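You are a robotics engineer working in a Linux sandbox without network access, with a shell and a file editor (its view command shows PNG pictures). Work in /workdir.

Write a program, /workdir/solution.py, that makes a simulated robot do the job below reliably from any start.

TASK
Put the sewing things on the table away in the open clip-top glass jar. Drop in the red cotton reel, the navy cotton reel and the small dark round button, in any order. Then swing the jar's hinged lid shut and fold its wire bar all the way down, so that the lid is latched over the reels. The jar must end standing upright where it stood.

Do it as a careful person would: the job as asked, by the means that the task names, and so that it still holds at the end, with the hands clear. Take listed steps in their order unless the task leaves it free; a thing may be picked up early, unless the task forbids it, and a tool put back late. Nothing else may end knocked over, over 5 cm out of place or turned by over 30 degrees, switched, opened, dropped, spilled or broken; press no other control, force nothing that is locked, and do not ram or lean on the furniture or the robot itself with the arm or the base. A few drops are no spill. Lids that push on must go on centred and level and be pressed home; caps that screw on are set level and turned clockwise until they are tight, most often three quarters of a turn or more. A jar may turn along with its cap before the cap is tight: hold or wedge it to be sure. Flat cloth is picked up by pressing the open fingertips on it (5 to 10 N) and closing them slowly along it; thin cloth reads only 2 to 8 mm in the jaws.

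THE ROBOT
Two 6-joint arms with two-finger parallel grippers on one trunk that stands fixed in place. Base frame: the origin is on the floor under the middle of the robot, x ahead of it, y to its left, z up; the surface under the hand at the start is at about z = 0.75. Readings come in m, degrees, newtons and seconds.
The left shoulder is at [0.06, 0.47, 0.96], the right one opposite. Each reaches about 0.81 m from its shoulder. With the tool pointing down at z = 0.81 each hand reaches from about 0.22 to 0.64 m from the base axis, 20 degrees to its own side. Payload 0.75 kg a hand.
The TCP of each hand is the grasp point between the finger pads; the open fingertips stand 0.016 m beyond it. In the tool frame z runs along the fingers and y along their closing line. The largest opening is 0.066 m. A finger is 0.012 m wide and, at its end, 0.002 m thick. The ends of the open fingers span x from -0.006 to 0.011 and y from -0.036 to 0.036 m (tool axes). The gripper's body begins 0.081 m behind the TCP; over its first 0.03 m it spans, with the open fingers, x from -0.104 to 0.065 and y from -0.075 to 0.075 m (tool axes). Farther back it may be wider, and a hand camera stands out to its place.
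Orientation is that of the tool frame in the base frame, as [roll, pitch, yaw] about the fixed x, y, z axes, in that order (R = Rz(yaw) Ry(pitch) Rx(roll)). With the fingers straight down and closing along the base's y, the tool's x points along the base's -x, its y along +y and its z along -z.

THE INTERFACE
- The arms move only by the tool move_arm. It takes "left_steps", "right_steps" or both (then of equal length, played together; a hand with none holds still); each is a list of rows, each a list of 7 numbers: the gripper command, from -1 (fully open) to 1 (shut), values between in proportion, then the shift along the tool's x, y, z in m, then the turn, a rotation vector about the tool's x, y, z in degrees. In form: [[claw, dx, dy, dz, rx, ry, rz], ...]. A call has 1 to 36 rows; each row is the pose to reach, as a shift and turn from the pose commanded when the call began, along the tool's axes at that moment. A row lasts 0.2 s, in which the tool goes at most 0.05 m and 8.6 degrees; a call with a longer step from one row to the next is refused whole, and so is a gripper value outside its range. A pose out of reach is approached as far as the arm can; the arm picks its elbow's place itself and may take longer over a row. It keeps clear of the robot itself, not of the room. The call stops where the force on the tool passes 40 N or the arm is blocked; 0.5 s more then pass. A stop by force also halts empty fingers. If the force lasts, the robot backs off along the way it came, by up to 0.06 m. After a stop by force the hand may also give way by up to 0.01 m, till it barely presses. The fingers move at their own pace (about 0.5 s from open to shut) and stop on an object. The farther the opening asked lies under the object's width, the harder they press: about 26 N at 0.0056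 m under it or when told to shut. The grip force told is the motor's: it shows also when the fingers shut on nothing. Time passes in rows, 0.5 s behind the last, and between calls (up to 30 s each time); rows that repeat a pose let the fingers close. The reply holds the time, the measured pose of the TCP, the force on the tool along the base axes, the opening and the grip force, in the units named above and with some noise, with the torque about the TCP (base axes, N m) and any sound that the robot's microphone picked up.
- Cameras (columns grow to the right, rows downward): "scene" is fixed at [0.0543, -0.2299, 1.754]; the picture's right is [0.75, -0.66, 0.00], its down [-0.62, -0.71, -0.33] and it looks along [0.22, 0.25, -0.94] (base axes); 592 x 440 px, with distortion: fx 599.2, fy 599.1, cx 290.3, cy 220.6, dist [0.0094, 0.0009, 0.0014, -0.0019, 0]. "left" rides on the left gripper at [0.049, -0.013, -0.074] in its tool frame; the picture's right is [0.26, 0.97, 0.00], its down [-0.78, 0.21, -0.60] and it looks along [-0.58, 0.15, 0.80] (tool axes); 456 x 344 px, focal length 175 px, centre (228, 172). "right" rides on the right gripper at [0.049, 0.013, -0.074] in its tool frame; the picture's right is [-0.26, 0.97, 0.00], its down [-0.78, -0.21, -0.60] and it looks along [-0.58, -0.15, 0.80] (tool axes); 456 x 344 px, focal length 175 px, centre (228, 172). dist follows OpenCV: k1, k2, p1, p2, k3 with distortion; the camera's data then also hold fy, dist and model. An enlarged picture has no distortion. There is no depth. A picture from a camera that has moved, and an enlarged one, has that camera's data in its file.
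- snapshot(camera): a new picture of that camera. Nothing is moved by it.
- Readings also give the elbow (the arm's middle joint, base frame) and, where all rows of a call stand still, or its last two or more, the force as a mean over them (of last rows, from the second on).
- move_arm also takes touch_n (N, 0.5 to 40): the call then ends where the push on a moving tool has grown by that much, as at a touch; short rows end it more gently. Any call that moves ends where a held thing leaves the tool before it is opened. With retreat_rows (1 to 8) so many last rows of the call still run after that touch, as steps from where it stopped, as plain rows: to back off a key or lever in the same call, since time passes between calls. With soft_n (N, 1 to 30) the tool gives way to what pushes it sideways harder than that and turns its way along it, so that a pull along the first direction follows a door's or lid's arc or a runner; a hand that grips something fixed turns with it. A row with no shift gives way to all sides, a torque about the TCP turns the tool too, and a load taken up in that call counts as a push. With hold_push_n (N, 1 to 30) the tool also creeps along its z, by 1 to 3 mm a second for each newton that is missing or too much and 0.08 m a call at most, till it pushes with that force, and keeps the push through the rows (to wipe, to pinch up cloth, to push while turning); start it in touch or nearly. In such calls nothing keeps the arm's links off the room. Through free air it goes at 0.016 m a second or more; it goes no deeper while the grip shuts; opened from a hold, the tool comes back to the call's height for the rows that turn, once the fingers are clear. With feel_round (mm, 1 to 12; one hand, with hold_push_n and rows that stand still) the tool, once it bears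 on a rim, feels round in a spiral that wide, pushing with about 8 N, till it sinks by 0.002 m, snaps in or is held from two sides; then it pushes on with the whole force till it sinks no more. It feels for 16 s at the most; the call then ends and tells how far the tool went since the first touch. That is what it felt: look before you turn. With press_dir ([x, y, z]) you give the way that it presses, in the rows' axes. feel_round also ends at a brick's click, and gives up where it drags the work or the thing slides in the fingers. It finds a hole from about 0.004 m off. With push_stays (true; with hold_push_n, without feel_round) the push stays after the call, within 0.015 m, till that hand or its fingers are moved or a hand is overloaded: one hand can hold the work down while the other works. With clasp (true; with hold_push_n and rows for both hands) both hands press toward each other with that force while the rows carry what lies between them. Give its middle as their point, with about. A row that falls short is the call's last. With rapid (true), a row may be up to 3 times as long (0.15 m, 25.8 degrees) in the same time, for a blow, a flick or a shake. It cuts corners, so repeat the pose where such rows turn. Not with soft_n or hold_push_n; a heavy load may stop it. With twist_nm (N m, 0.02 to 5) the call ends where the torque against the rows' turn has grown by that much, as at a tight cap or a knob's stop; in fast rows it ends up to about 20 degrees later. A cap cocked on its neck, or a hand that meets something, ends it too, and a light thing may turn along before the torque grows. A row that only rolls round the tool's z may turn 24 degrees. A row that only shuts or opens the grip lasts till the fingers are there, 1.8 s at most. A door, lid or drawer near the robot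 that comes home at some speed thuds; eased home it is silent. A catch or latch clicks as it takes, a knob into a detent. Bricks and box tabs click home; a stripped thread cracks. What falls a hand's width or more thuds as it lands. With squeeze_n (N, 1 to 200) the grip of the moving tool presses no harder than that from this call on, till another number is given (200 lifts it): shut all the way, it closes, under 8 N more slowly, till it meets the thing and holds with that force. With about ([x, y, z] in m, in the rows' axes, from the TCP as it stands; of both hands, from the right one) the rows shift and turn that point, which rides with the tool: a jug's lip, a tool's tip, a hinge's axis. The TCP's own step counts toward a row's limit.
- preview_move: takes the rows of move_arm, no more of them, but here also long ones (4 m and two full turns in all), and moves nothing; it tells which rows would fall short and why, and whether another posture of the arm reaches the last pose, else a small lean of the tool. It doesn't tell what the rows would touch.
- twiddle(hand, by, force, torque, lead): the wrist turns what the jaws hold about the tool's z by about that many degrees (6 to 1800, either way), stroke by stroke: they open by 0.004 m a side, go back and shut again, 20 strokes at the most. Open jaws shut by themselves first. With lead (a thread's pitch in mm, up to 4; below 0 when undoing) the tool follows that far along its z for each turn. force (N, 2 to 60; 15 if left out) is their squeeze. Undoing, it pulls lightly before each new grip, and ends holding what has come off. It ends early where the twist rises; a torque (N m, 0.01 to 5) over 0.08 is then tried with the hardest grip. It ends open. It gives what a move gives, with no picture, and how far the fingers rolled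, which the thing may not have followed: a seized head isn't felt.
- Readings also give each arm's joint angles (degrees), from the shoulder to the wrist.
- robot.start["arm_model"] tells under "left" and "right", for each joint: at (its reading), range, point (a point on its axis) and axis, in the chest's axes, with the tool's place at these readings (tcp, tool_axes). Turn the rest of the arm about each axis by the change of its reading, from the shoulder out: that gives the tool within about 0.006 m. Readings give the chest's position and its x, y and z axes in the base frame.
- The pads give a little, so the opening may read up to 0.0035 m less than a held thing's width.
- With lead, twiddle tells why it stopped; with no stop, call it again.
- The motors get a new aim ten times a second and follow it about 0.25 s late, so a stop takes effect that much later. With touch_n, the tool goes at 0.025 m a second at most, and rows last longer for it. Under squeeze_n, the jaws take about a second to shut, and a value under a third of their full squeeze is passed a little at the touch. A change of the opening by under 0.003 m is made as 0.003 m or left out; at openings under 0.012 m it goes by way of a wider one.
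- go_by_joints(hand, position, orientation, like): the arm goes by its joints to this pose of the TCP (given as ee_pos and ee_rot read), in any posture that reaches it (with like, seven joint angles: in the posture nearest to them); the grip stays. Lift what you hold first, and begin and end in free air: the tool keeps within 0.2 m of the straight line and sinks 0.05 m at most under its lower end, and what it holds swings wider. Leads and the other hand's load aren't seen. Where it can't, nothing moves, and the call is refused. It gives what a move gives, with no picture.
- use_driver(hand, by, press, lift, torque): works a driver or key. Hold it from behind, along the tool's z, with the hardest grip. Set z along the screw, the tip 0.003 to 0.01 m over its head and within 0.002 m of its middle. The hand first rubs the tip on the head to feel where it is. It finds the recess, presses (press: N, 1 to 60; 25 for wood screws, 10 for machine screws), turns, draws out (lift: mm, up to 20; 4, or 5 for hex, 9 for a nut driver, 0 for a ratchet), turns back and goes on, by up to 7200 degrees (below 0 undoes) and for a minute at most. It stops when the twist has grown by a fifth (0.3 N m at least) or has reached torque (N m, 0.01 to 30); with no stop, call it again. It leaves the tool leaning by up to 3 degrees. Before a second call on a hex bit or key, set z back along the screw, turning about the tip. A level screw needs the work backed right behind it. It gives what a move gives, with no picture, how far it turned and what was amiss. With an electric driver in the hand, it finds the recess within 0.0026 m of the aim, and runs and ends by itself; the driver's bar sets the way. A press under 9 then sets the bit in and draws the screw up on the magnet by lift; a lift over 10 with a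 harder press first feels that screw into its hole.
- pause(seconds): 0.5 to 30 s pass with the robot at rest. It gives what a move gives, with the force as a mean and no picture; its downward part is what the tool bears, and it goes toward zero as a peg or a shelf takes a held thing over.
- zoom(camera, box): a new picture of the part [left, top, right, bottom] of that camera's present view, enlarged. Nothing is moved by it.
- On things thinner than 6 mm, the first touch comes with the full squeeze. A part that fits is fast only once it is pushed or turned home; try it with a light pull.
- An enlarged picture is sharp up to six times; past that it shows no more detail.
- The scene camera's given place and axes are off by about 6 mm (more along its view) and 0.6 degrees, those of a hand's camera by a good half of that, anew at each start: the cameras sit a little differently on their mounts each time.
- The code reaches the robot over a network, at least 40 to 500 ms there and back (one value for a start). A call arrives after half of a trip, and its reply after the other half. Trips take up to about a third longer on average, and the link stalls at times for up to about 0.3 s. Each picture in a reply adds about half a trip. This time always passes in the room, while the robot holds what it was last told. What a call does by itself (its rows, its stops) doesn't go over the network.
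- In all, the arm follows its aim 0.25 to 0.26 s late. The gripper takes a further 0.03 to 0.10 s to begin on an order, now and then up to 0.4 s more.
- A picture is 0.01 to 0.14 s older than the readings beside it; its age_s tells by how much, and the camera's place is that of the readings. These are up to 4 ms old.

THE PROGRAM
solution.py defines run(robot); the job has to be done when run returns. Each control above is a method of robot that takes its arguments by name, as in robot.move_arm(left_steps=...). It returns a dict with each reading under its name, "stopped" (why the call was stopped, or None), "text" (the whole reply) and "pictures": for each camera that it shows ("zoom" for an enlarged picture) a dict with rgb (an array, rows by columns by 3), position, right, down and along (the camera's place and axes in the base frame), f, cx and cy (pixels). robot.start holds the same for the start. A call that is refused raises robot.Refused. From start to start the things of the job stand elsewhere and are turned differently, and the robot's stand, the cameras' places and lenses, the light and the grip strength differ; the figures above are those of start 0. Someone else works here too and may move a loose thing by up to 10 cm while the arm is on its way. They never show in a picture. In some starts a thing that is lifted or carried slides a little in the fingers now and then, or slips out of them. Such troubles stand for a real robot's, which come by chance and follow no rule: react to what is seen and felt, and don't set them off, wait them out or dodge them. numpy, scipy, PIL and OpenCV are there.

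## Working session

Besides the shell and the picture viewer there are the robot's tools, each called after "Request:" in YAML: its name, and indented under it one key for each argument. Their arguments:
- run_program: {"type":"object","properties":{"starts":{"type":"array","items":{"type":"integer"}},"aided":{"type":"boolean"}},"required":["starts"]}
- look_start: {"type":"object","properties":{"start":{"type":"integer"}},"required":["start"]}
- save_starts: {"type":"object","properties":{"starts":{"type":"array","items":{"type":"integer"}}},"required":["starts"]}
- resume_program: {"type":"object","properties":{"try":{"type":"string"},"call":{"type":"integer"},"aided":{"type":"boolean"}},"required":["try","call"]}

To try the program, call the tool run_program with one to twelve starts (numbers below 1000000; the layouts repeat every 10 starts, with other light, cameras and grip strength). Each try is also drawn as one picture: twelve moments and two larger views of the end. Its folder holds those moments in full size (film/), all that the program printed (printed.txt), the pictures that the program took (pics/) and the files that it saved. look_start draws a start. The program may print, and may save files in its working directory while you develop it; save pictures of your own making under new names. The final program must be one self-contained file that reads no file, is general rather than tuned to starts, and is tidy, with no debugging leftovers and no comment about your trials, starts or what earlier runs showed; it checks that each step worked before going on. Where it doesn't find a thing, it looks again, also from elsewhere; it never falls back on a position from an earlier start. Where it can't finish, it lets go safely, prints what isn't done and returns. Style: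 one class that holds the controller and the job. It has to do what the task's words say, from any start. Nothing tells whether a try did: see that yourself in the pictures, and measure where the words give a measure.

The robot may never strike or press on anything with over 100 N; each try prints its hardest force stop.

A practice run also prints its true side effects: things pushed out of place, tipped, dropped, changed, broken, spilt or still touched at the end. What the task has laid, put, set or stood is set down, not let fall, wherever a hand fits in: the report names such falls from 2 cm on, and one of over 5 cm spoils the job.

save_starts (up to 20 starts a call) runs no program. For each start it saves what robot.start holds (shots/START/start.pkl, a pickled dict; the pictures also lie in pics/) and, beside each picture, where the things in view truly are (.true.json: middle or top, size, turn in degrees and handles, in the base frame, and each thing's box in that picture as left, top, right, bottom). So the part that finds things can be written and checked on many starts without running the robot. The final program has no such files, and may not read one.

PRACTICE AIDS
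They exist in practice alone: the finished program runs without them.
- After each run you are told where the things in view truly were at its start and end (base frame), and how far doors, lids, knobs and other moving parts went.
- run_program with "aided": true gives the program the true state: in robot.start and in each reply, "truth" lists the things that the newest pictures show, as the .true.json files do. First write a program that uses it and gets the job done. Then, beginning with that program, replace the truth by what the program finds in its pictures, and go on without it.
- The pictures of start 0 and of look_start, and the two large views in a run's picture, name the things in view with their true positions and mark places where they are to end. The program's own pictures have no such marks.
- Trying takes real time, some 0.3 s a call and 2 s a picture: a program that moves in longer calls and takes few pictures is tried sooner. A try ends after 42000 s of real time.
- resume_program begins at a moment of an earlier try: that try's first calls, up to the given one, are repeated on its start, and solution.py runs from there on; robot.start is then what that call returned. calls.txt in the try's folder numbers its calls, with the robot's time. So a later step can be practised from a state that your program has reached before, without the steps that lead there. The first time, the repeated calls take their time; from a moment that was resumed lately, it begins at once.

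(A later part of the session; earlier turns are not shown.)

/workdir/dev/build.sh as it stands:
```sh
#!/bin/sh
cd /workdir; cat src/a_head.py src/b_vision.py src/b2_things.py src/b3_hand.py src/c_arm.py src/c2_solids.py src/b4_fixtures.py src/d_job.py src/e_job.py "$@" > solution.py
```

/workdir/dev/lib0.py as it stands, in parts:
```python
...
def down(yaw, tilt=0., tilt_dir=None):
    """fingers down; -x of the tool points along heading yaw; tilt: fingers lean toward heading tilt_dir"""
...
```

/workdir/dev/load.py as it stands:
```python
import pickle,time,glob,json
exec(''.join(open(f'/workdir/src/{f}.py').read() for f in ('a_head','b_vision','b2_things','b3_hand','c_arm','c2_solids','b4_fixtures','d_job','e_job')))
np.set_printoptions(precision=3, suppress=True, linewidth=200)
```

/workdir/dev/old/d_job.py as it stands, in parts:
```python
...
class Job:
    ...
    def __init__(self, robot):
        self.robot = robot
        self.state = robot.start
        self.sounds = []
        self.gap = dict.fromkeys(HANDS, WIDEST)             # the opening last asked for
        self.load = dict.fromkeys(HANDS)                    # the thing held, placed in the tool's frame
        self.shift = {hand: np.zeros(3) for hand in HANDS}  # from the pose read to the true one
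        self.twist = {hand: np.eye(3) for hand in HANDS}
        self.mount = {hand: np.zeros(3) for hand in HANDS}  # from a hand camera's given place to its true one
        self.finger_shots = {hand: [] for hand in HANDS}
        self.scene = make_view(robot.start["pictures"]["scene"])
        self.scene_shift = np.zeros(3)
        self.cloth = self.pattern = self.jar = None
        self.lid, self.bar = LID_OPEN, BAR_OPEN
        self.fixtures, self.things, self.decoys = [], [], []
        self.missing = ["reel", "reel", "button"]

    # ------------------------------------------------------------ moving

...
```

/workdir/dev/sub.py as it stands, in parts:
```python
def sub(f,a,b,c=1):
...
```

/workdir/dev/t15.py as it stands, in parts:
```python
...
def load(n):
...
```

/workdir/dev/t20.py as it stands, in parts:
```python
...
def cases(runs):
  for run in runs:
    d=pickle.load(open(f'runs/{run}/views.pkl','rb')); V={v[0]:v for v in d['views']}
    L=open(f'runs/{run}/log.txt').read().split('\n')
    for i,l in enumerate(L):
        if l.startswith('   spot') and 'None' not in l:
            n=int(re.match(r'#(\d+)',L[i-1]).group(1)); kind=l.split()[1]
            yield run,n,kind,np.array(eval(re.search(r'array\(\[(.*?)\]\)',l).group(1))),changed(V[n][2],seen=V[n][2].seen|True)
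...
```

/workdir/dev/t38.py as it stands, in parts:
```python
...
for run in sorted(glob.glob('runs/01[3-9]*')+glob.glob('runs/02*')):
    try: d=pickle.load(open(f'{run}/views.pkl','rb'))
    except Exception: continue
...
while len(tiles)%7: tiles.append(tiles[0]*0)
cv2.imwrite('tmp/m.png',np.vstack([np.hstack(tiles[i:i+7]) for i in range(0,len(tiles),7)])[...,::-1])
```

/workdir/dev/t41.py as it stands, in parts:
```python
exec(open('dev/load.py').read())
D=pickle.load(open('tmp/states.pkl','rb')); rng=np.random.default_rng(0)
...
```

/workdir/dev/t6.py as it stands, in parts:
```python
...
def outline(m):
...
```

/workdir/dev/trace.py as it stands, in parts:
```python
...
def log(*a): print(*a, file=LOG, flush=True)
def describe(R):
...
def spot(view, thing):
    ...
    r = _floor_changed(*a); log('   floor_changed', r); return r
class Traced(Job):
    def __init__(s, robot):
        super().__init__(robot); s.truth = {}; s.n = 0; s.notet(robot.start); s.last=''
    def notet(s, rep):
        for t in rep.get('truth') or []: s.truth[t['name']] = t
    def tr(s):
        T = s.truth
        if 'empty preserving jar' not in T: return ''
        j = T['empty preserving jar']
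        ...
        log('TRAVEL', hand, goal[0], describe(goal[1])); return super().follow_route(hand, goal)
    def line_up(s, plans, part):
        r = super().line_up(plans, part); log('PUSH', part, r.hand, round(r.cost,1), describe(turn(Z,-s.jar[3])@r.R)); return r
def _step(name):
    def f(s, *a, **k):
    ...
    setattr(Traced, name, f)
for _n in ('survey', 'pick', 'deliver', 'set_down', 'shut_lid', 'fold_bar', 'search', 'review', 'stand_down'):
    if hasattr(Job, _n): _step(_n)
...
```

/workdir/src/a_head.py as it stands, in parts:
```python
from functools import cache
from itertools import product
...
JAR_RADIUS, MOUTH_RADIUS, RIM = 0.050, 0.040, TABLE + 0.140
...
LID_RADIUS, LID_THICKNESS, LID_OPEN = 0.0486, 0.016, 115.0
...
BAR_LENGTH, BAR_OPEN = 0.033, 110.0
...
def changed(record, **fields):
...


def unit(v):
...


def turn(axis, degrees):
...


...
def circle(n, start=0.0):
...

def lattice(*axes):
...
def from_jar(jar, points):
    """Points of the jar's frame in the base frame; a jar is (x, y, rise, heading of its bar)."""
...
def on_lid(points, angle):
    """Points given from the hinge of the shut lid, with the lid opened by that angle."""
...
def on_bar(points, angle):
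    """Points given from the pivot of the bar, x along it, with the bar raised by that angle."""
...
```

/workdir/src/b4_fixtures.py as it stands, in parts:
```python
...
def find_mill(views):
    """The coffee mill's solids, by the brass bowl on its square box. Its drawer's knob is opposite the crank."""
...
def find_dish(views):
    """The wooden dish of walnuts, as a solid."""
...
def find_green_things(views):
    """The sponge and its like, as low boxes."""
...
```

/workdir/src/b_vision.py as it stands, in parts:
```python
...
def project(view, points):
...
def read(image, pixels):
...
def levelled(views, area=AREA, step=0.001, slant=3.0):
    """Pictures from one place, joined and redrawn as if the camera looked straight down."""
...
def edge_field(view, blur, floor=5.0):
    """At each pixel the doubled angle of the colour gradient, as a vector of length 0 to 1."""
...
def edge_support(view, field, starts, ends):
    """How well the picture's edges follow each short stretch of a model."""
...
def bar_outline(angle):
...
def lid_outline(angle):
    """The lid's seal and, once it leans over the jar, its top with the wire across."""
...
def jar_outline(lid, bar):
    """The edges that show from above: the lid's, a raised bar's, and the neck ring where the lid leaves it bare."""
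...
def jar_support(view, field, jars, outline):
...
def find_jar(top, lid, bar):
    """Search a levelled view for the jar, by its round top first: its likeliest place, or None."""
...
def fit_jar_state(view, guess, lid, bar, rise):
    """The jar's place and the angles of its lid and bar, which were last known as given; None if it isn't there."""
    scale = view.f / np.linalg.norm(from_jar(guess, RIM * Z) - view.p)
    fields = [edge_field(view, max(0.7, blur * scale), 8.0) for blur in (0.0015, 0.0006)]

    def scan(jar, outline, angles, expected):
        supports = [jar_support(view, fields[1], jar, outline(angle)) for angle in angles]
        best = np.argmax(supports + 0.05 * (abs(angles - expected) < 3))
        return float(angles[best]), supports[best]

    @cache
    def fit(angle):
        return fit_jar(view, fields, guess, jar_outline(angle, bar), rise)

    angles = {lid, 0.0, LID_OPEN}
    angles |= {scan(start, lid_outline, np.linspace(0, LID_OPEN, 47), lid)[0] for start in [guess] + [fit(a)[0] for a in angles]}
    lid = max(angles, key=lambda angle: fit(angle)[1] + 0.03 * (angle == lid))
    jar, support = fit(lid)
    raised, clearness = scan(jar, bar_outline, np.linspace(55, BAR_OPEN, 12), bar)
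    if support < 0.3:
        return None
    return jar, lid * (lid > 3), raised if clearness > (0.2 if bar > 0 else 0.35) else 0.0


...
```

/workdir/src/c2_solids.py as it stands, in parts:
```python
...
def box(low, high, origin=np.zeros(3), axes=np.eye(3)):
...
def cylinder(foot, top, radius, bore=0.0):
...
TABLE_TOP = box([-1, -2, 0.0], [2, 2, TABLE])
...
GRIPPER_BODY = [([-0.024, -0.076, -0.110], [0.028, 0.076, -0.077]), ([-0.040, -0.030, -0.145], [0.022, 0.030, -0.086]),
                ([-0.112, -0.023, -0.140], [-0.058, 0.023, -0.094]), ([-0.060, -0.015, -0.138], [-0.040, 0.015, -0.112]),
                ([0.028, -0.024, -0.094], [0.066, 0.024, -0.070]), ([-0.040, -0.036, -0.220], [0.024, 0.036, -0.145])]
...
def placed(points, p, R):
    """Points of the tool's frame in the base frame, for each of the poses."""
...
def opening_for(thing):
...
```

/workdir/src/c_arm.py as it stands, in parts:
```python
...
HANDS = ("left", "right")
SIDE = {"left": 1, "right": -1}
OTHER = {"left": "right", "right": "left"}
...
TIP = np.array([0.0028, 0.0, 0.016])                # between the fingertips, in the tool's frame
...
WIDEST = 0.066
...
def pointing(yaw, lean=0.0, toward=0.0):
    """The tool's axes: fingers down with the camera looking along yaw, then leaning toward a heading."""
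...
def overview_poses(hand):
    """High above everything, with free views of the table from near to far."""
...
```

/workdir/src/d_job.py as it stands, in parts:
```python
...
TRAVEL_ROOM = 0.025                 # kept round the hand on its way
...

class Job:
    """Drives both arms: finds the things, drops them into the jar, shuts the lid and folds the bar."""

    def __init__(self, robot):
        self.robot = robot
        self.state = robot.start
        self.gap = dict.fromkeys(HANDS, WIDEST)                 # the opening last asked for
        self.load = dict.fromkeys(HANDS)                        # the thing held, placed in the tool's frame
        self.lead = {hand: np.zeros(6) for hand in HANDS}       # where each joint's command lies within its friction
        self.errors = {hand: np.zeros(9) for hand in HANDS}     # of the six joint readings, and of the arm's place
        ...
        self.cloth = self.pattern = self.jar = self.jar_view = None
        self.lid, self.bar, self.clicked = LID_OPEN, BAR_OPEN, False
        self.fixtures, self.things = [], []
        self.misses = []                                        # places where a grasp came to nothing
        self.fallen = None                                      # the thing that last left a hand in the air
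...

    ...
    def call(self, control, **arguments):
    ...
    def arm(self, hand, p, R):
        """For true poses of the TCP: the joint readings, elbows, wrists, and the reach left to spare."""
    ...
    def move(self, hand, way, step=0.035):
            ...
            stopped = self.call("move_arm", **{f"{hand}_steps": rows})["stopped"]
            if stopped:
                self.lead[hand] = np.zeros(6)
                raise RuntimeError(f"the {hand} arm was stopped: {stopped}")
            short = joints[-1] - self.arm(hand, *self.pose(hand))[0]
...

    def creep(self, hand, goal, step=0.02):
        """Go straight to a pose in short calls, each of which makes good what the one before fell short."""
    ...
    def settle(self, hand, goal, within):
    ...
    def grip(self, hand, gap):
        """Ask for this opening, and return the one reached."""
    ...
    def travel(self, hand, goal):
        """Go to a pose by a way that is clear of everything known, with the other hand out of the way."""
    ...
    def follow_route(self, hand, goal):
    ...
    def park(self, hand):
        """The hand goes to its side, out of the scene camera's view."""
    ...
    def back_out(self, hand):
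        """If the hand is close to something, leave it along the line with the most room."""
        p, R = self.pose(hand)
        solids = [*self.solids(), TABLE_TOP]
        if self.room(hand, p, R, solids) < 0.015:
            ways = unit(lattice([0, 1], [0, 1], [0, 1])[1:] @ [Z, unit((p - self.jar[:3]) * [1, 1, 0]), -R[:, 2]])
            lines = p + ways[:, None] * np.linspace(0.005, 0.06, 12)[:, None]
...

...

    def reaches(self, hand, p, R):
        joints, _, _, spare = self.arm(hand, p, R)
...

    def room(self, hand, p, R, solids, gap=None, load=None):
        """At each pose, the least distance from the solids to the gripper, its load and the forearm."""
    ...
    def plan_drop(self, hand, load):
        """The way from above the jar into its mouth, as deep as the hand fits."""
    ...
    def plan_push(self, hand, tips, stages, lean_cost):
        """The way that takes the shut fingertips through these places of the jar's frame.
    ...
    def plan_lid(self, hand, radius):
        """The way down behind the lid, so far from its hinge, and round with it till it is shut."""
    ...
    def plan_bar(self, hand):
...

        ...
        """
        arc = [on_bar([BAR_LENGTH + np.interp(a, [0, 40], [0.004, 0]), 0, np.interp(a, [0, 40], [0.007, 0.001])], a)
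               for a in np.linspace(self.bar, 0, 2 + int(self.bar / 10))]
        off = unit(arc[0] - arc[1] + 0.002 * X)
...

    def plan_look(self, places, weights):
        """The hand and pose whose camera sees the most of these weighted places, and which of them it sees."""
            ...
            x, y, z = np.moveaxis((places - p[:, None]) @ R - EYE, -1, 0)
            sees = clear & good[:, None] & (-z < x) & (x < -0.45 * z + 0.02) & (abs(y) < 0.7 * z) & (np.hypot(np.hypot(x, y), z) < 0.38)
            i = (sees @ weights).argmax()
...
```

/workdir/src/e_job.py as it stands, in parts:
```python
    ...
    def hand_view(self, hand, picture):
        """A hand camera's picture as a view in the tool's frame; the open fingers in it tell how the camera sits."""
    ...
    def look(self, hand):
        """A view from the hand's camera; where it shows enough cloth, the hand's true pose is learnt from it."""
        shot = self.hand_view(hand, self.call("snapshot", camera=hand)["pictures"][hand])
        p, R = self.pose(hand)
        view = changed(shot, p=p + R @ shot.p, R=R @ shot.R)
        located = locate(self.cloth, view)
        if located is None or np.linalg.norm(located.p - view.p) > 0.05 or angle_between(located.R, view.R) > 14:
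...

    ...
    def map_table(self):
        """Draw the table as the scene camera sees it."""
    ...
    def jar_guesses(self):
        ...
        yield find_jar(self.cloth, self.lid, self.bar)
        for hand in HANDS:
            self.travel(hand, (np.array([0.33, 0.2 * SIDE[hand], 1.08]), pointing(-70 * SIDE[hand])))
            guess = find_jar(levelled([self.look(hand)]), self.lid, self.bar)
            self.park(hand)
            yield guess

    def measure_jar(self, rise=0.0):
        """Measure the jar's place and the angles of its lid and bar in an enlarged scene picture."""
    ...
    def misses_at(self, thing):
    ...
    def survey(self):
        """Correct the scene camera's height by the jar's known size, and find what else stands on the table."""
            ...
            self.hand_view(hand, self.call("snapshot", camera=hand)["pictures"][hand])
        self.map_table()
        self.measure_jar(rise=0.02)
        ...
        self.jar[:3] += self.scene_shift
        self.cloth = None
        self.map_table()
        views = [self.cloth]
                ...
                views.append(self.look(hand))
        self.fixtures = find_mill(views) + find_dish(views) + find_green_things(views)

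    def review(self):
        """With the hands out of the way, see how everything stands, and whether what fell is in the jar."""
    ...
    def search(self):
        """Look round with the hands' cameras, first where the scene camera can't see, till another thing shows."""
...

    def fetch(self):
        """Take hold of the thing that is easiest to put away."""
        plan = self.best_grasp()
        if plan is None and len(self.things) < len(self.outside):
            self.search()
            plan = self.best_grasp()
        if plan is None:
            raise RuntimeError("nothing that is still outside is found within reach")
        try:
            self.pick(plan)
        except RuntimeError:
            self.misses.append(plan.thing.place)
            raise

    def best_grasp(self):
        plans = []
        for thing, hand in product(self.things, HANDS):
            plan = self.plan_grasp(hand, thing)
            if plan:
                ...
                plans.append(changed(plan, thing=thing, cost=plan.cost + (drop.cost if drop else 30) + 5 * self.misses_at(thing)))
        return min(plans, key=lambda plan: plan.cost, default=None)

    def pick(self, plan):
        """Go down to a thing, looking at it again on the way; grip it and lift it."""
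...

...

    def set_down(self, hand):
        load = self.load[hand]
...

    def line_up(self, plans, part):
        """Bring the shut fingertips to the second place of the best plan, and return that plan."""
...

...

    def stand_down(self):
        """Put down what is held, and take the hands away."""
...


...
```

```bash
cd /workdir && ls runs/014_start20/pics | head -60 | tr '\n' ' '; cat dev/mont.py; grep -c FAILED runs/01[34]*/log.txt; grep -c LOOK runs/01[34]*/log.txt; sed -n '/shut_lid/,$p' runs/014_start20/log.txt | cut -c1-200
```

```text
000_left.json 000_left.png 000_right.json 000_right.png 000_scene.json 000_scene.png 002_left.json 002_left.png 005_right.json 005_right.png 006_zoom.json 006_zoom.png 007_zoom.json 007_zoom.png 008_zoom.json 008_zoom.png 009_zoom.json 009_zoom.png 010_zoom.json 010_zoom.png 011_zoom.json 011_zoom.png 012_zoom.json 012_zoom.png 013_zoom.json 013_zoom.png 015_zoom.json 015_zoom.png 016_zoom.json 016_zoom.png 020_right.json 020_right.png 026_right.json 026_right.png 031_right.json 031_right.png 039_zoom.json 039_zoom.png 040_zoom.json 040_zoom.png 041_zoom.json 041_zoom.png 042_zoom.json 042_zoom.png 043_zoom.json 043_zoom.png 049_right.json 049_right.png 055_right.json 055_right.png 060_right.json 060_right.png 077_right.json 077_right.png 082_right.json 082_right.png 095_zoom.json 095_zoom.png 096_zoom.json 096_zoom.png import sys
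from PIL import Image, ImageDraw
out=sys.argv[1]; cols=int(sys.argv[2]); fs=sys.argv[3:]
ims=[Image.open(f).convert('RGB') for f in fs]
w=max(i.width for i in ims); h=max(i.height for i in ims)
W=Image.new('RGB',(w*cols,h*((len(ims)+cols-1)//cols)))
for j,im in enumerate(ims):
    W.paste(im,((j%cols)*w,(j//cols)*h)); ImageDraw.Draw(W).text(((j%cols)*w+3,(j//cols)*h+3),'/'.join(fs[j].split('/')[-3:]),fill=(255,255,255))
if W.width>1500: W=W.resize((1500,int(W.height*1500/W.width)),Image.LANCZOS)
W.save(out)
runs/013_start2/log.txt:0
runs/013_start3/log.txt:0
runs/013_start6/log.txt:0
runs/014_start20/log.txt:0
runs/014_start21/log.txt:1
runs/014_start24/log.txt:0
runs/014_start25/log.txt:0
runs/014_start27/log.txt:0
runs/014_start28/log.txt:0
runs/014_start29/log.txt:0
runs/013_start2/log.txt:20
runs/013_start3/log.txt:27
runs/013_start6/log.txt:21
runs/014_start20/log.txt:23
runs/014_start21/log.txt:22
runs/014_start24/log.txt:20
runs/014_start25/log.txt:20
runs/014_start27/log.txt:25
runs/014_start28/log.txt:21
runs/014_start29/log.txt:20
===== shut_lid #162
#163 grip right 0.0 -> 0.0 21.6  
TRAVEL right [ 0.369  -0.121   0.9943] [lean 16 to 160 yaw 41]
#164 t267 mv r13 [ 0.369  -0.121   0.9943] err [ 0.  -1.9 -8.4] 1.3 F 23 gap 0.0  
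#165 t268 mv r1 [ 0.369  -0.121   0.9943] err [ 1.3  3.2 -1. ] 0.3 F 8 gap 0.0  
#166 LOOK right  change [ 1.2 -2.  -0.9] 0.3 errors [-0.5  0.  -0.2 -1.3 -0.7  1.8 -8.7  6.7  0.5] 
#167 t271 mv r1 [ 0.369  -0.121   0.9943] err [0.1 1.2 0.3] 0.0 F 27 gap 0.0  
#168 t272 mv r1 [ 0.3691 -0.1202  0.9795] err [-0.8 -0.8 -0.5] 0.2 F 11 gap 0.0  
#169 t273 mv r1 [ 0.369  -0.1206  0.9644] err [ 0.9 -0.4  2.5] 0.4 F 8 gap 0.0  
#170 t274 mv r1 [ 0.369  -0.121   0.9493] err [ 0.2 -0.7  1.1] 0.1 F 8 gap 0.0  
#171 LOOK right  change [-0.  -0.1 -0. ] 0.0 errors [-0.5  0.  -0.2 -1.3 -0.7  1.8 -8.8  6.5  0.4] 
PUSH lid right 2.4 [lean 16 to 30 yaw -89]
#172 t278 mv r1 [ 0.3583 -0.1086  0.9576] err [ 1.6 -1.4 -0.8] 0.5 F 20 gap 0.0  
#173 t279 mv r1 [ 0.3474 -0.0953  0.9649] err [ 0.5 -0.8  0.4] 0.2 F 17 gap 0.0 lid 107.1 
#174 t280 mv r1 [ 0.3391 -0.0854  0.9735] err [ 0.1 -0.2  1.5] 0.4 F 22 gap 0.0 lid 99.2 
#175 t282 mv r1 [ 0.3298 -0.0744  0.9793] err [-0.3  0.  -2.7] 0.4 F 25 gap 0.0 lid 90.6 
#176 t283 mv r1 [ 0.32   -0.0628  0.9821] err [ 0.3  0.7 -0.8] 0.4 F 19 gap 0.0 lid 81.6 
#177 t284 mv r1 [ 0.31   -0.0509  0.9818] err [ 0.  -0.1  0. ] 0.5 F 24 gap 0.0 lid 70.5 
#178 t285 mv r1 [ 0.3003 -0.0393  0.9785] err [ 0.2 -2.   0.6] 0.3 F 25 gap 0.0 lid 60.2 
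#179 t287 mv r1 [ 0.2911 -0.0285  0.9721] err [0.3 1.2 0.3] 0.3 F 21 gap 0.0 lid 47.3 bar 109.9 
#180 t288 mv r1 [ 0.2841 -0.0202  0.962 ] err [1.  1.5 0.1] 0.5 F 9 gap 0.0 lid 36.0 
#181 t289 mv r1 [ 0.28   -0.0153  0.9493] err [-1.1  0.2 -0.3] 0.3 F 8 gap 0.0 lid 24.1 
#182 LOOK right  change [-0.3 -0.5  0.9] 0.1 errors [-0.5 -0.1 -0.2 -1.2 -0.6  1.8 -8.6  6.2  0.5] lid 23.8
#183 t292 mv r1 [ 0.2782 -0.0141  0.9432] err [ 0.2 -0.4  0.3] 0.3 F 10 gap 0.0 lid 19.0 
#184 t293 mv r1 [ 0.2777 -0.0126  0.9364] err [-0.1 -0.4 -0.4] 0.2 F 9 gap 0.0 lid 12.2 
#185 t294 mv r1 [ 0.2774 -0.0125  0.93  ] err [0.2 0.3 0.5] 0.1 F 8 gap 0.0 lid 7.3 
#186 t295 mv r1 [ 0.2772 -0.012   0.924 ] err [-0.4  0.3  0.3] 0.2 F 9 gap 0.0 lid 1.4 
#187 t296 mv r1 [ 0.2768 -0.0117  0.9223] err [-0.2  0.2  0.7] 0.1 F 10 gap 0.0 lid -0.0 HEARD:thud
#188 t297 mv r1 [ 0.2768 -0.0117  0.921 ] err [-0.1  0.3  1.8] 0.1 F 13 gap 0.0  
#189 t298 mv r1 [ 0.2768 -0.0117  0.9208] err [-0.1  0.4  1.9] 0.2 F 24 gap 0.0  
===== review #189
#190 t299 mv r1 [ 0.2767 -0.0113  0.9427] err [-0.1 -2.6 -8.2] 0.5 F 8 gap 0.0  
#191 t301 mv r1 [ 0.2767 -0.0113  0.9627] err [0.5 0.1 1.2] 0.3 F 8 gap 0.0  
#192 t302 mv r1 [ 0.2767 -0.0113  0.9827] err [ 0.4  0.3 -1.4] 0.2 F 9 gap 0.0  
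TRAVEL right [ 0.3  -0.45  1.1 ] [lean 0 to 0 yaw 45]
#194 t308 mv r15 [ 0.3  -0.45  1.1 ] err [-3.6  1.6  2.3] 0.4 F 15 gap 0.0  
   fit_jar [  0.2764  -0.0197   0.     129.3437] d [-1.   0.3  0.  -0.7] support 0.52
   JAR (array([  0.2764,  -0.0197,   0.    , 129.3437]), 0.0, 110.0)
SEEN [] 8 [] 
===== fold_bar #199
#200 grip left 0.0 -> 0.0 21.0  
TRAVEL left [0.2019 0.0712 0.9642] [lean 32 to -51 yaw 129]
#203 t325 mv l25 [0.2019 0.0712 0.9642] err [0.5 2.7 0.8] 0.2 F 7 gap 0.0  
#204 LOOK left  change [-1.4 -2.7  1.1] 0.4 errors [-0.1 -0.7 -0.5 -2.   1.6  2.3  9.5  8.1 -2.4] 
#205 t328 mv l1 [0.206  0.0655 0.9505] err [-1.6  0.3 -2.5] 0.8 F 8 gap 0.0  
#206 t329 mv l1 [0.211  0.0598 0.9349] err [-0.6 -0.5  0.2] 0.3 F 7 gap 0.0  
#207 t331 mv l1 [0.216  0.054  0.9193] err [ 0.5 -0.4  0.8] 0.3 F 8 gap 0.0  
#208 LOOK left  change [-0.3  0.3 -0.2] 0.2 errors [-0.1 -0.7 -0.4 -2.1  1.6  2.4  9.9  8.2 -1.7] 
PUSH wire bar left 2.4 [lean 32 to -180 yaw -0]
#209 t333 mv l1 [0.2165 0.0535 0.9121] err [ 0.6 -2.4  2.9] 0.5 F 8 gap 0.0  
#210 t334 mv l1 [0.2168 0.053  0.9043] err [ 0.2 -0.  -0.6] 0.2 F 8 gap 0.0 bar 96.2 jar [0.277,-0.022,0.82] -230.0 tilt 0 red[0.284,-0.041,0.771]/99 nav[0.292,-0.004,0.769]/90 
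#211 t336 mv l1 [0.2158 0.0542 0.8993] err [ 0.8 -0.4 -0. ] 0.3 F 8 gap 0.0 bar 89.1 
#212 t336 mv l1 [0.2154 0.0548 0.894 ] err [ 0.5  0.5 -0.1] 0.2 F 8 gap 0.0 bar 82.2 
#213 t338 mv l1 [0.2154 0.0547 0.8888] err [ 0.6 -0.4  0.2] 0.3 F 8 gap 0.0 bar 73.3 
#214 t338 mv l1 [0.216  0.054  0.8836] err [-0.6 -0.1  0.9] 0.2 F 7 gap 0.0 bar 67.0 
#215 t339 mv l1 [0.2172 0.0526 0.8786] err [-1.3  1.2 -0.4] 0.3 F 9 gap 0.0 bar 57.6 
#216 t340 mv l1 [0.2188 0.0507 0.874 ] err [-2.3  0.7 -1.3] 0.1 F 13 gap 0.0 bar 7.2 
#217 t341 mv l1 [0.2208 0.0481 0.8698] err [ 0.4  1.  -0.6] 0.4 F 14 gap 0.0  
#218 t342 mv l1 [0.2229 0.0456 0.8662] err [ 1.  -0.5  1. ] 0.2 F 14 gap 0.0  
#219 t343 mv l1 [0.2246 0.0435 0.863 ] err [-0.1  0.5 -0.6] 0.3 F 13 gap 0.0  
#220 t344 mv l1 [0.2267 0.041  0.86  ] err [ 0.9 -0.6  0.3] 0.4 F 14 gap 0.0  
#221 t345 mv l1 [0.2291 0.038  0.8574] err [0.3 0.2 0.3] 0.1 F 14 gap 0.0 bar 0.2 HEARD:click
===== review #221
#222 t347 mv l1 [0.2184 0.0518 0.8673] err [ 1.4 -3.1  0.1] 0.3 F 18 gap 0.0  
#223 t348 mv l1 [0.2073 0.0654 0.877 ] err [-0.8  0.6  0.9] 0.3 F 17 gap 0.0  
#224 t350 mv l1 [0.1963 0.0789 0.8867] err [-0.8 -0.3  0. ] 0.3 F 16 gap 0.0  
TRAVEL left [0.3  0.45 1.1 ] [lean 0 to 0 yaw -45]
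#227 t360 mv l21 [0.3  0.45 1.1 ] err [-2.1  0.2  0. ] 0.4 F 10 gap 0.0  
   fit_jar [  0.2765  -0.0198   0.     129.6807] d [ 0.1 -0.1  0.   0.3] support 0.49
   JAR (array([  0.2765,  -0.0198,   0.    , 129.6807]), 0.0, 0.0)
SEEN [] 8 [] 
END 232 calls lid -0.0 bar 0.2 jar [0.277,-0.022,0.82] -230.0 tilt 0 red[0.284,-0.041,0.771]/99 nav[0.292,-0.004,0.769]/90 coa[0.268,-0.026,0.757]/0 spo[0.43,0.25,0.766]/ han[0.6,0.05,0.833]/0
```

```bash
cd /workdir && cat > dev/t42.py <<'E'
exec(open('dev/load.py').read())
import re
rng=np.random.default_rng(0); tiles=[]; A=[];B=[]
for run in sorted(glob.glob('runs/01[34]*')):
    d=pickle.load(open(f'{run}/views.pkl','rb')); phase={}; cur=None
    for l in open(f'{run}/log.txt'):
        if l.startswith('====='): cur=l.split()[1]; k=0
        m=re.match(r'#(\d+) LOOK',l)
        if m: phase[int(m[1])]=(cur,k); k+=1
    out=[]
    for n,hand,v,pose,jar,lid,bar,T in d['views']:
        if phase[n][0] in('deliver','shut_lid','fold_bar') and phase[n][1]==0:
            o=jar_outline(lid,bar); f=edge_field(v,1.5,8.)
            def sup(j):
                a,b=from_jar(j,o[0]),from_jar(j,o[1]); px=project(v,(a+b)/2); vis=read(v.seen.astype(np.float32),px)>.9
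                return (edge_support(v,f,a,b)*vis).sum(-1)/np.maximum(vis.sum(-1),1), vis.mean(-1)
            near=lattice(*[np.arange(-.004,.0041,.002)]*2,[0],[0])
            s,vis=sup(jar+near); 
            false=[sup(jar+near+np.r_[unit(rng.normal(size=2))*rng.uniform(.03,.1),0,0])[0].max() for _ in range(20)]
            out.append(f'{phase[n][0][0]} {s.max():.2f}/{max(false):.2f}/{vis.mean():.1f}'); A.append(s.max()); B+=false
            if len(tiles)<12 and run[-1] in '016':
                im=v.rgb.copy()
                for p in project(v,from_jar(jar,o[0])): cv2.circle(im,tuple(np.round(p).astype(int).tolist()),1,(0,255,0),-1)
                tiles.append(im)
    print(run[-8:],' | '.join(out))
print(np.percentile(A,[0,5,50]),np.percentile(B,[50,90,99,100]))
cv2.imwrite('tmp/m.png',np.vstack([np.hstack(tiles[i:i+3]) for i in range(0,9,3)])[...,::-1])
E
python dev/t42.py
```

```text
3_start2 d 0.41/0.08/0.7 | d 0.34/0.08/0.7 | d 0.36/0.08/0.7 | s 0.31/0.11/0.9 | f 0.50/0.12/0.7
3_start3 d 0.28/0.09/0.8 | d 0.36/0.07/0.8 | d 0.33/0.06/0.6 | s 0.29/0.14/0.9 | f 0.34/0.10/0.7
3_start6 d 0.43/0.10/0.8 | d 0.28/0.14/0.7 | d 0.38/0.11/0.7 | s 0.33/0.14/0.7 | f 0.57/0.13/0.7
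_start20 d 0.41/0.09/0.7 | d 0.42/0.07/0.6 | d 0.39/0.13/0.6 | s 0.47/0.15/0.9 | f 0.52/0.21/0.7
_start21 d 0.42/0.14/0.8 | d 0.41/0.07/0.8 | d 0.38/0.09/0.6 | s 0.27/0.11/0.8 | f 0.42/0.13/0.8
_start24 d 0.41/0.07/0.7 | d 0.34/0.07/0.6 | d 0.43/0.15/0.7 | s 0.33/0.13/0.7 | f 0.48/0.08/0.8
_start25 d 0.44/0.09/0.7 | d 0.42/0.15/0.6 | d 0.42/0.12/0.7 | s 0.47/0.22/0.9 | f 0.38/0.08/1.0
_start27 d 0.30/0.06/0.6 | d 0.35/0.10/0.8 | d 0.30/0.09/0.6 | s 0.19/0.09/0.6 | f 0.45/0.10/0.7
_start28 d 0.36/0.10/0.7 | d 0.34/0.07/0.6 | d 0.37/0.08/0.7 | s 0.44/0.22/1.0 | f 0.43/0.09/0.8
_start29 d 0.40/0.10/0.7 | d 0.36/0.14/0.7 | d 0.39/0.14/0.7 | s 0.30/0.24/0.6 | f 0.42/0.12/0.9
[0.186 0.281 0.387] [0.027 0.081 0.142 0.243]
```

View /workdir/tmp/m.png

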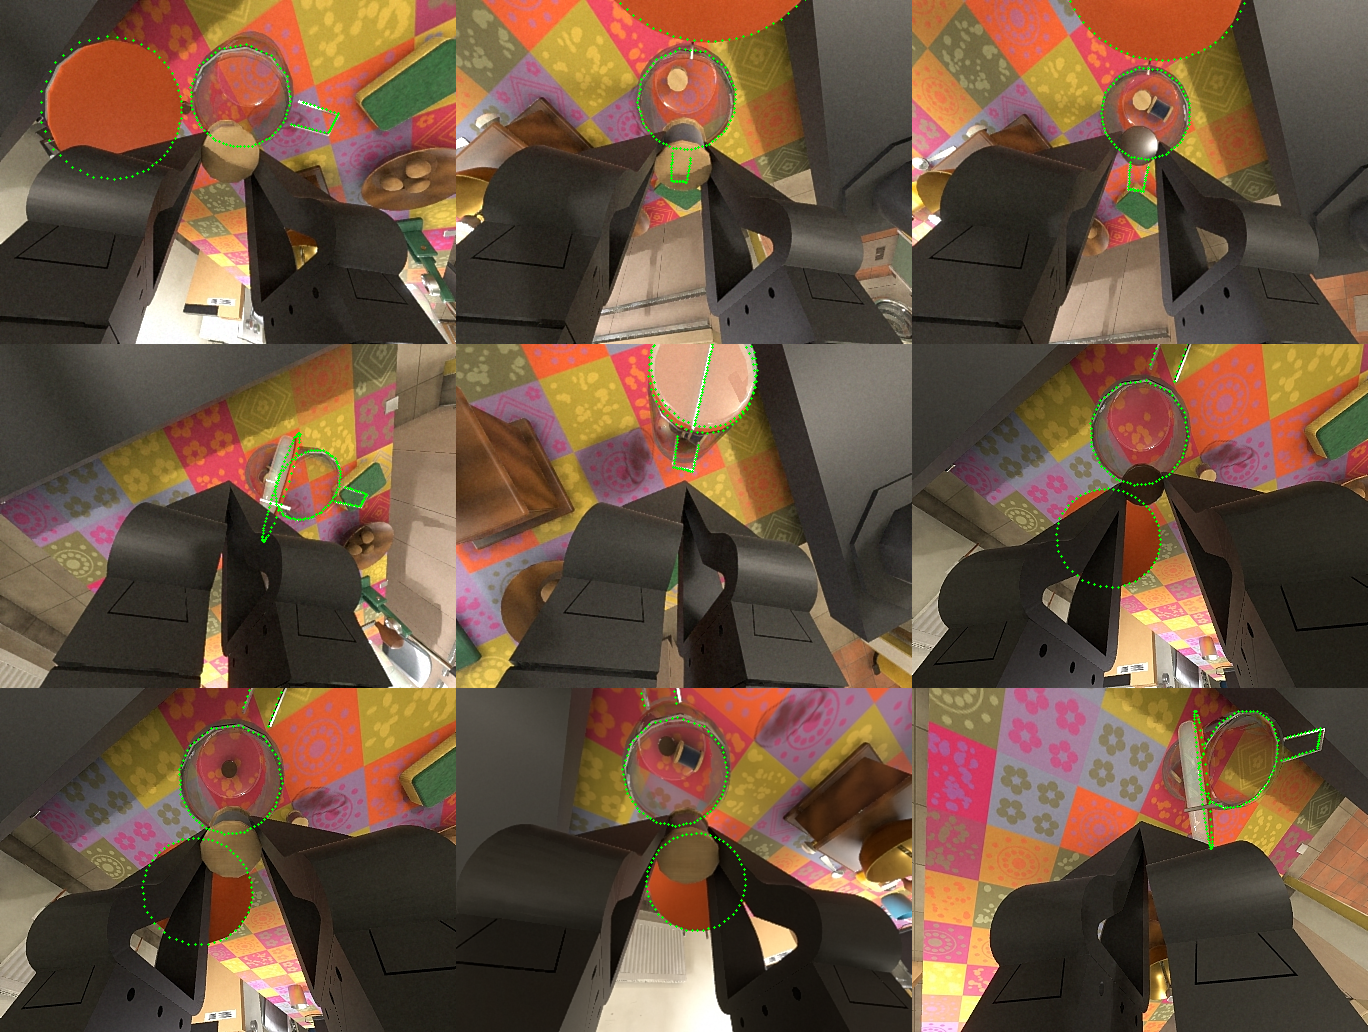

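```bash
cd /workdir && cp -r src tmp/src_ctx5 && python - <<'E'
exec(open('dev/sub.py').read())
V,D,J,S='src/b_vision.py','src/d_job.py','src/e_job.py','src/c2_solids.py'
sub(V,'''    """The jar's place and the angles of its lid and bar, which were last known as given; None if it isn't there."""''',
'''    """The jar's place and the angles of its lid and bar, which were last known as given; None if it isn't there.

    The bar is taken to be either raised or down.
    """''')
sub(V,'''    def scan(jar, outline, angles, expected):
        supports = [jar_support(view, fields[1], jar, outline(angle)) for angle in angles]
        best = np.argmax(supports + 0.05 * (abs(angles - expected) < 3))
        return float(angles[best]), supports[best]

''','''    def best_lid(jar):
        return max(np.linspace(0, LID_OPEN, 47), key=lambda angle: (
            jar_support(view, fields[1], jar, lid_outline(angle)) + 0.05 * (abs(angle - lid) < 3)))

''')
sub(V,'''    angles |= {scan(start, lid_outline, np.linspace(0, LID_OPEN, 47), lid)[0] for start in [guess] + [fit(a)[0] for a in angles]}
    lid = max(angles, key=lambda angle: fit(angle)[1] + 0.03 * (angle == lid))
    jar, support = fit(lid)
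    raised, clearness = scan(jar, bar_outline, np.linspace(55, BAR_OPEN, 12), bar)
    if support < 0.3:
        return None
    return jar, lid * (lid > 3), raised if clearness > (0.2 if bar > 0 else 0.35) else 0.0
''','''    angles |= {best_lid(jar) for jar in [guess] + [fit(angle)[0] for angle in angles]}
    opened = max(angles, key=lambda angle: fit(angle)[1] + 0.03 * (angle == lid))
    jar, support = fit(opened)
    if support < 0.3:
        return None
    raised = max(jar_support(view, fields[1], jar, bar_outline(angle)) for angle in np.linspace(55, BAR_OPEN, 12))
    return jar, opened * (opened > 8), BAR_OPEN * (raised > (0.2 if bar else 0.35))


def shows_jar(view, jar, lid, bar):
    """Does a hand's view show the jar where it is thought to be?"""
    near = jar + lattice(*[np.arange(-0.004, 0.0041, 0.002)] * 2, [0.0], [0.0])
    starts, ends = (from_jar(near, points) for points in jar_outline(lid, bar))
    bare = read(view.seen.astype(np.float32), project(view, starts)) > 0.9
    support = edge_support(view, edge_field(view, 1.5, 8.0), starts, ends)
    return ((support * bare).sum(1) >= 0.17 * bare.sum(1)).any()
''')
# ---- job
sub(D,'''        self.lid, self.bar, self.clicked = LID_OPEN, BAR_OPEN, False
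''','''        self.lid, self.bar = LID_OPEN, BAR_OPEN
        self.clicked = False                                    # the latch has been heard to take
        self.jar_in_doubt = False                               # a hand's camera has just missed the jar
        self.hold_jar = False                                   # the bar needs one hand to bear on the lid
''')
sub(D,'''            if stopped:
                self.lead[hand] = np.zeros(6)
                raise''','''            if self.load[hand] and self.state[f"{hand}_finger_gap"] < 0.001:
                self.let_go(hand)
                stopped = f"the {self.fallen.kind} has slipped out of the fingers"
            if stopped:
                self.lead[hand] = np.zeros(6)
                raise''')
sub(D,'''        p, R = self.pose(hand)
        solids = [*self.solids(), TABLE_TOP]
''','''        p, R = self.pose(hand)
        solids = self.surroundings(hand)
''')
sub(D,'''    def reaches(self, hand, p, R):''','''    def arm_solids(self, hand, p, R):
        """A gripper at this pose, and its forearm."""
        _, elbow, wrist, _ = self.arm(hand, p, R)
        width = self.gap[hand] / 2 + 0.028
        fingers = [-0.026, -width, -0.076], [0.031, width, 0.016]
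        return [box(low, high, p, R) for low, high in [fingers, *GRIPPER_BODY]] + [cylinder(wrist, elbow, 0.04)]

    def surroundings(self, hand):
        return [*self.solids(), TABLE_TOP, *self.arm_solids(OTHER[hand], *self.pose(OTHER[hand]))]

    def reaches(self, hand, p, R):''')
sub(D,'''        solids = [*self.solids(), TABLE_TOP]
        ends = [(p, float(self.room(hand, p, R, solids))) for p, R in (start, goal)]
''','''        solids = self.surroundings(hand)
        ends = [(p, float(self.room(hand, p, R, solids))) for p, R in (start, goal)]
        if ends[1][1] < 0:
            return None
''')
sub(D,'''        arc = [on_bar([BAR_LENGTH + np.interp(a, [0, 40], [0.004, 0]), 0, np.interp(a, [0, 40], [0.007, 0.001])], a)
               for a in np.linspace(self.bar, 0, 2 + int(self.bar / 10))]''','''        first = max(self.bar, 30)
        arc = [on_bar([BAR_LENGTH + np.interp(a, [0, 40], [0.004, 0]), 0, np.interp(a, [0, 40], [0.007, 0.001])], a)
               for a in np.linspace(first, 0, 2 + int(first / 10))]''')
sub(D,'''    def plan_look(self, places, weights):''','''    def plan_hold(self, push):
        """The way down onto the shut lid for the other hand, clear of the hand that makes this push."""
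        pusher = [solid for place in push.places[[0, 1, -1]] for solid in self.arm_solids(push.hand, place, push.R)]
        tips = on_lid([JAR_RADIUS - 0.01, 0.0, LID_THICKNESS], 0) + np.outer([0.05, 0.015, 0.003], Z)
        stages = [(self.solids(), 0.018), (self.solids(), 0.006), (pusher, 0.03)]
        return self.plan_push(OTHER[push.hand], tips, stages, lambda yaw, lean, toward: (lean / 40) ** 2)

    def plan_look(self, places, weights):''')
sub(D,'''(-z < x) & (x < -0.45 * z + 0.02) & (abs(y) < 0.7 * z)''','''(-0.4 * z < x) & (x < 0.05 * z) & (abs(y) < 0.8 * z)''')
sub(J,'''        for hand in HANDS:
            self.travel(hand, (np.array([0.33, 0.2 * SIDE[hand], 1.08]), pointing(-70 * SIDE[hand])))
            guess = find_jar(levelled([self.look(hand)]), self.lid, self.bar)
            self.park(hand)
            yield guess
''','''        for hand in HANDS:
            for pose in overview_poses(hand):
                self.travel(hand, pose)
                guess = find_jar(levelled([self.look(hand)]), self.lid, self.bar)
                self.park(hand)
                yield guess
''')
sub(J,'''        self.cloth = None
        self.map_table()''','''        self.map_table()''')
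s=open(J).read()
a=s.index('    def fetch(self):'); b=s.index('    def best_grasp(self):')
s=s[:a]+'''    def fetch(self):
        """Take hold of the thing that is easiest to put away."""
        for _ in range(3):
            plan = self.best_grasp()
            if plan is None and len(self.things) < len(self.outside):
                self.search()
                plan = self.best_grasp()
            if plan is None:
                raise RuntimeError("nothing that is still outside is found within reach")
            try:
                if self.reach_for(plan):
                    return self.pick(plan)
            except RuntimeError:
                self.misses.append(plan.thing.place)
                raise
            self.back_out(plan.hand)

'''+s[b:]
a=s.index('    def pick(self, plan):'); b=s.index('    def set_down(self, hand):')
s=s[:a]+'''    def reach_for(self, plan):
        """Go down round a thing, looking at it again on the way. False if it now lies so that it needs another plan."""
        hand, thing, R = plan.hand, plan.thing, plan.R
        place, axis = thing.place, thing.axis
        self.grip(hand, WIDEST if self.room(hand, plan.places[0], R, self.solids(), WIDEST) > TRAVEL_ROOM else opening_for(thing))
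        self.travel(hand, (plan.places[0], R))
        for here, there in ((0, 1), (1, 3), (3, 4)):
            seen = spot(self.look(hand), thing)
            if seen:
                thing.place, thing.axis = seen.place, seen.axis
            elif not self.misses_at(thing):
                raise RuntimeError(f"the {thing.kind} isn't where it was seen")
            if np.linalg.norm(thing.place - place) > 0.012 or abs(thing.axis @ axis) < 0.95:
                return False
            places = plan.places + thing.place - place
            self.grip(hand, opening_for(thing))
            self.settle(hand, (places[here], R), 0.003)
            self.creep(hand, (places[there] + 0.004 * (thing.kind == "button") * Z, R))
        return True

    def pick(self, plan):
        """Grip the thing between the fingers, and lift it."""
        hand, thing = plan.hand, plan.thing
        if thing.kind == "button":
            self.press(hand, -Z, 0.014)
        if abs(self.grip(hand, 0.0) - 2 * thing.radius) > 0.009:
            self.grip(hand, opening_for(thing))
            raise RuntimeError(f"the fingers missed the {thing.kind}")
        p, R = self.pose(hand)
        self.things = [other for other in self.things if other is not thing]
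        self.load[hand] = changed(thing, place=R.T @ (thing.place - p), level=thing.place[2], taken_with=R)
        self.creep(hand, (p + 0.01 * Z, R))
        self.creep(hand, (p + plan.places[0] - plan.places[-1], R), step=0.035)

    def let_go(self, hand):
        """Note that the load leaves the hand, here."""
        p, R = self.pose(hand)
        self.fallen, self.load[hand] = changed(self.load[hand], place=p + R @ self.load[hand].place), None

    def deliver(self, hand):
        """Carry the load into the jar's mouth and let it go; if this hand can't get there, leave it to the other."""
        plan = self.plan_drop(hand, self.load[hand])
        if plan is None:
            return self.set_down(hand)
        self.travel(hand, (plan.places[0], plan.R))
        self.check_jar(hand)
        self.creep(hand, (plan.places[2], plan.R))
        self.look(hand)
        self.creep(hand, (plan.places[-1], plan.R))
        self.let_go(hand)
        self.grip(hand, self.state[f"{hand}_finger_gap"] + 0.012)
        self.creep(hand, (plan.places[0], plan.R), step=0.03)

    def check_jar(self, hand):
        """Look from the hand, and break off if the jar isn't where it was, unless the scene camera has just confirmed it."""
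        shown = shows_jar(self.look(hand), self.jar, self.lid, self.bar)
        self.jar_in_doubt = not (shown or self.jar_in_doubt)
        if self.jar_in_doubt:
            raise RuntimeError("the jar isn't where it was seen")

'''+s[b:]
a=s.index('    def line_up(self, plans, part):'); b=s.index('    def stand_down(self):')
s=s[:a]+'''    def line_up(self, plan):
        """Bring the shut fingertips to the second place of a push."""
        hand, R = plan.hand, plan.R
        self.grip(hand, 0.0)
        self.follow_route(hand, (plan.places[0], R))
        self.check_jar(hand)
        self.settle(hand, (plan.places[0], R), 0.003)
        self.creep(hand, (plan.places[1], R))
        self.look(hand)

    def shut_lid(self):
        plan = cheapest(self.plan_lid(hand, radius) for hand, radius in product(HANDS, (0.075, 0.088)))
        if plan is None:
            raise RuntimeError("no hand can get at the lid")
        hand, R = plan.hand, plan.R
        self.line_up(plan)
        for place in plan.places[2:-2]:
            self.creep(hand, (place, R))
        self.look(hand)
        for place in plan.places[-2:]:
            self.creep(hand, (place, R), step=0.008)
        self.press(hand, -Z, 0.014)
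        self.lid = 0.0
        self.hold_jar = placed(TIP[None], *self.pose(hand))[0, 2] > RIM + LID_THICKNESS + 0.005

    def bear_on_lid(self, plan):
        """Press the lid down and keep pressing, so that the jar can't slide away from the other hand."""
        self.line_up(plan)
        self.creep(plan.hand, (plan.places[-1], plan.R), step=0.008)
        self.call("move_arm", **{f"{plan.hand}_steps": [[1, 0, 0, 0, 0, 0, 0]] * 8},
                  hold_push_n=12, press_dir=(plan.R.T @ -Z).tolist(), push_stays=True)

    def fold_bar(self):
        """Sweep the bar down, and go on down and inward till the latch clicks."""
        plan = cheapest(map(self.plan_bar, HANDS))
        if plan is None:
            raise RuntimeError("no hand can get at the wire bar")
        hand, R = plan.hand, plan.R
        hold = self.hold_jar and self.plan_hold(plan)
        if hold:
            self.bear_on_lid(hold)
        self.line_up(plan)
        self.settle(hand, (plan.places[1], R), 0.002)
        self.clicked = False
        beyond = plan.places[-1] - np.outer(np.arange(0.0015, 0.008, 0.0015), turn(Z, self.jar[3]) @ X + Z)
        for place in [*plan.places[2:], *beyond]:
            self.creep(hand, (place, R), step=0.008)
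            if self.clicked:
                self.bar = 0.0
                return
        self.hold_jar = True
        raise RuntimeError("the wire bar hasn't clicked home")

    def left_to_do(self):
        return ([f"put the {kind} into the jar" for kind in self.outside] + ["shut the lid"] * bool(self.lid)
                + ["fold the wire bar home"] * bool(self.bar or not self.clicked))

    def step(self):
        """Do the next thing that the state of the job calls for; False once there is none."""
        carrier = next((hand for hand in HANDS if self.load[hand]), None)
        if not self.surveyed:
            self.survey()
        if not carrier or self.jar_in_doubt:
            self.review()
        if carrier:
            self.deliver(carrier)
        elif self.outside:
            self.fetch()
        elif self.lid:
            self.shut_lid()
        elif self.left_to_do():
            self.fold_bar()
        else:
            return False
        return True

    def run(self):
        for hand in HANDS:
            self.hand_view(hand, self.state["pictures"][hand])
        setbacks = Counter()
        for _ in range(40):
            try:
                if not self.step():
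                    return
            except (RuntimeError, self.robot.Refused) as setback:
                print(f"Setback: {setback}.")
                setbacks[str(setback)] += 1
                if setbacks[str(setback)] == 5:
                    break
        self.stand_down()
        print("Not done: " + "; ".join(self.left_to_do() or ["the last look at the jar"]) + ".")

'''+s[b:]
open(J,'w').write(s)
sub(J,'''        self.fixtures = find_mill(views) + find_dish(views) + find_green_things(views)
''','''        self.fixtures = find_mill(views) + find_dish(views) + find_green_things(views)
        self.surveyed = True
''')
sub(D,'''        self.fixtures, self.things = [], []
''','''        self.surveyed, self.fixtures, self.things = False, [], []
''')
sub(J,'''        return min(plans, key=lambda plan: plan.cost, default=None)
''','''        return cheapest(plans)
''')
sub(D,'''class Job:''','''def cheapest(plans):
    return min(filter(None, plans), key=lambda plan: plan.cost, default=None)


class Job:''')
sub('src/a_head.py','from functools import cache','from collections import Counter\nfrom functools import cache')
T='dev/trace.py'
sub(T,'''    def line_up(s, plans, part):
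        r = super().line_up(plans, part); log('PUSH', part, r.hand, round(r.cost,1), describe(turn(Z,-s.jar[3])@r.R)); return r
''','''    def line_up(s, r):
        log('PUSH', r.hand, round(r.cost,1), describe(turn(Z,-s.jar[3])@r.R)); return super().line_up(r)
    def press(s, hand, *a):
        super().press(hand, *a); log('   pressed: tip z', round(placed(TIP[None], *s.pose(hand))[0, 2], 4))
''')
sub(T,"('survey', 'pick',","('survey', 'reach_for', 'pick', 'bear_on_lid',")
sub(T,"class Traced(Job):",'''_shows_jar = shows_jar
def shows_jar(*a):
    r = _shows_jar(*a); log('   shows_jar', r); return r
class Traced(Job):''')
E
python dev/t41.py | tail -16; cat dev/rand.py
```

```text
def random_job(rng):
    st=START
    j=Job(SimpleNamespace(start=st))
    while True:
        m=np.array([rng.choice([.6,.6,.6,.65,.7]),rng.choice([.05,.1,.15]),0])
        c=m[:2]+[rng.uniform(-.33,-.18),rng.uniform(-.115,.05)]
        if .27<c[0]<.425 and -.05<c[1]<.18: break
    j.jar=np.array([*c,0,rng.uniform(-180,180)]); x,y,_=m; knob=m+[0,.075,0]
    j.fixtures=[box([-0.076, -0.076, TABLE], [0.076, 0.076, TABLE + 0.098], m), cylinder([x, y, TABLE], [x, y, TABLE + 0.155], 0.056),
        cylinder([x, y, TABLE + 0.175], knob + (TABLE + 0.175) * Z, 0.016), cylinder(knob + (TABLE + 0.17) * Z, knob + (TABLE + 0.218) * Z, 0.018),
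        cylinder([x,y+.2,TABLE],[x,y+.2,TABLE+.039],.077), box([-.036,-.05,0],[.036,.05,.034],m+[-.17,.2,TABLE],turn(Z,20))]
    xs,ys=(np.arange(lo,hi,.001) for lo,hi in zip(*AREA))
    j.cloth=SimpleNamespace(p=np.array([.3,0,1.75]),R=np.c_[Y,X,-Z],f=1000.,c=(np.array([0,.3])-AREA[0][::-1])/.001)
    j.pattern=((xs[:,None]>max(.19,x-.43))&(ys>y-.42)&(ys<y+.3)).astype(np.float32)
    j.mill=m
    return j
START=pickle.load(open('/workdir/shots/0/start.pkl','rb'))
def random_thing(j,rng,kind,lo=.08,hi=.2):
    while True:
        p=j.jar[:3]+np.sqrt(rng.uniform(lo*lo,hi*hi))*circle(1,rng.uniform(0,360))[0]+(TABLE+KINDS[kind][1]/2)*Z
        if p[0]>max(.205,j.mill[0]-.41) and distance(j.fixtures,p)>.03: return make_thing(kind,p,1)Traceback (most recent call last):
  File "/workdir/dev/t41.py", line 9, in <module>
    S=[]; r=fit_jar_state(v,true+rng.uniform(-1,1,4)*[.004,.004,0,3],l0,b0,0.); n+=1
            ~~~~~~~~~~~~~^^^^^^^^^^^^^^^^^^^^^^^^^^^^^^^^^^^^^^^^^^^^^^^^^^^^^
  File "<string>", line 258, in fit_jar_state
  File "<string>", line 258, in <lambda>
  File "<string>", line 254, in fit
  File "<string>", line 203, in jar_outline
TypeError: can't multiply sequence by non-int of type 'numpy.bool'
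```

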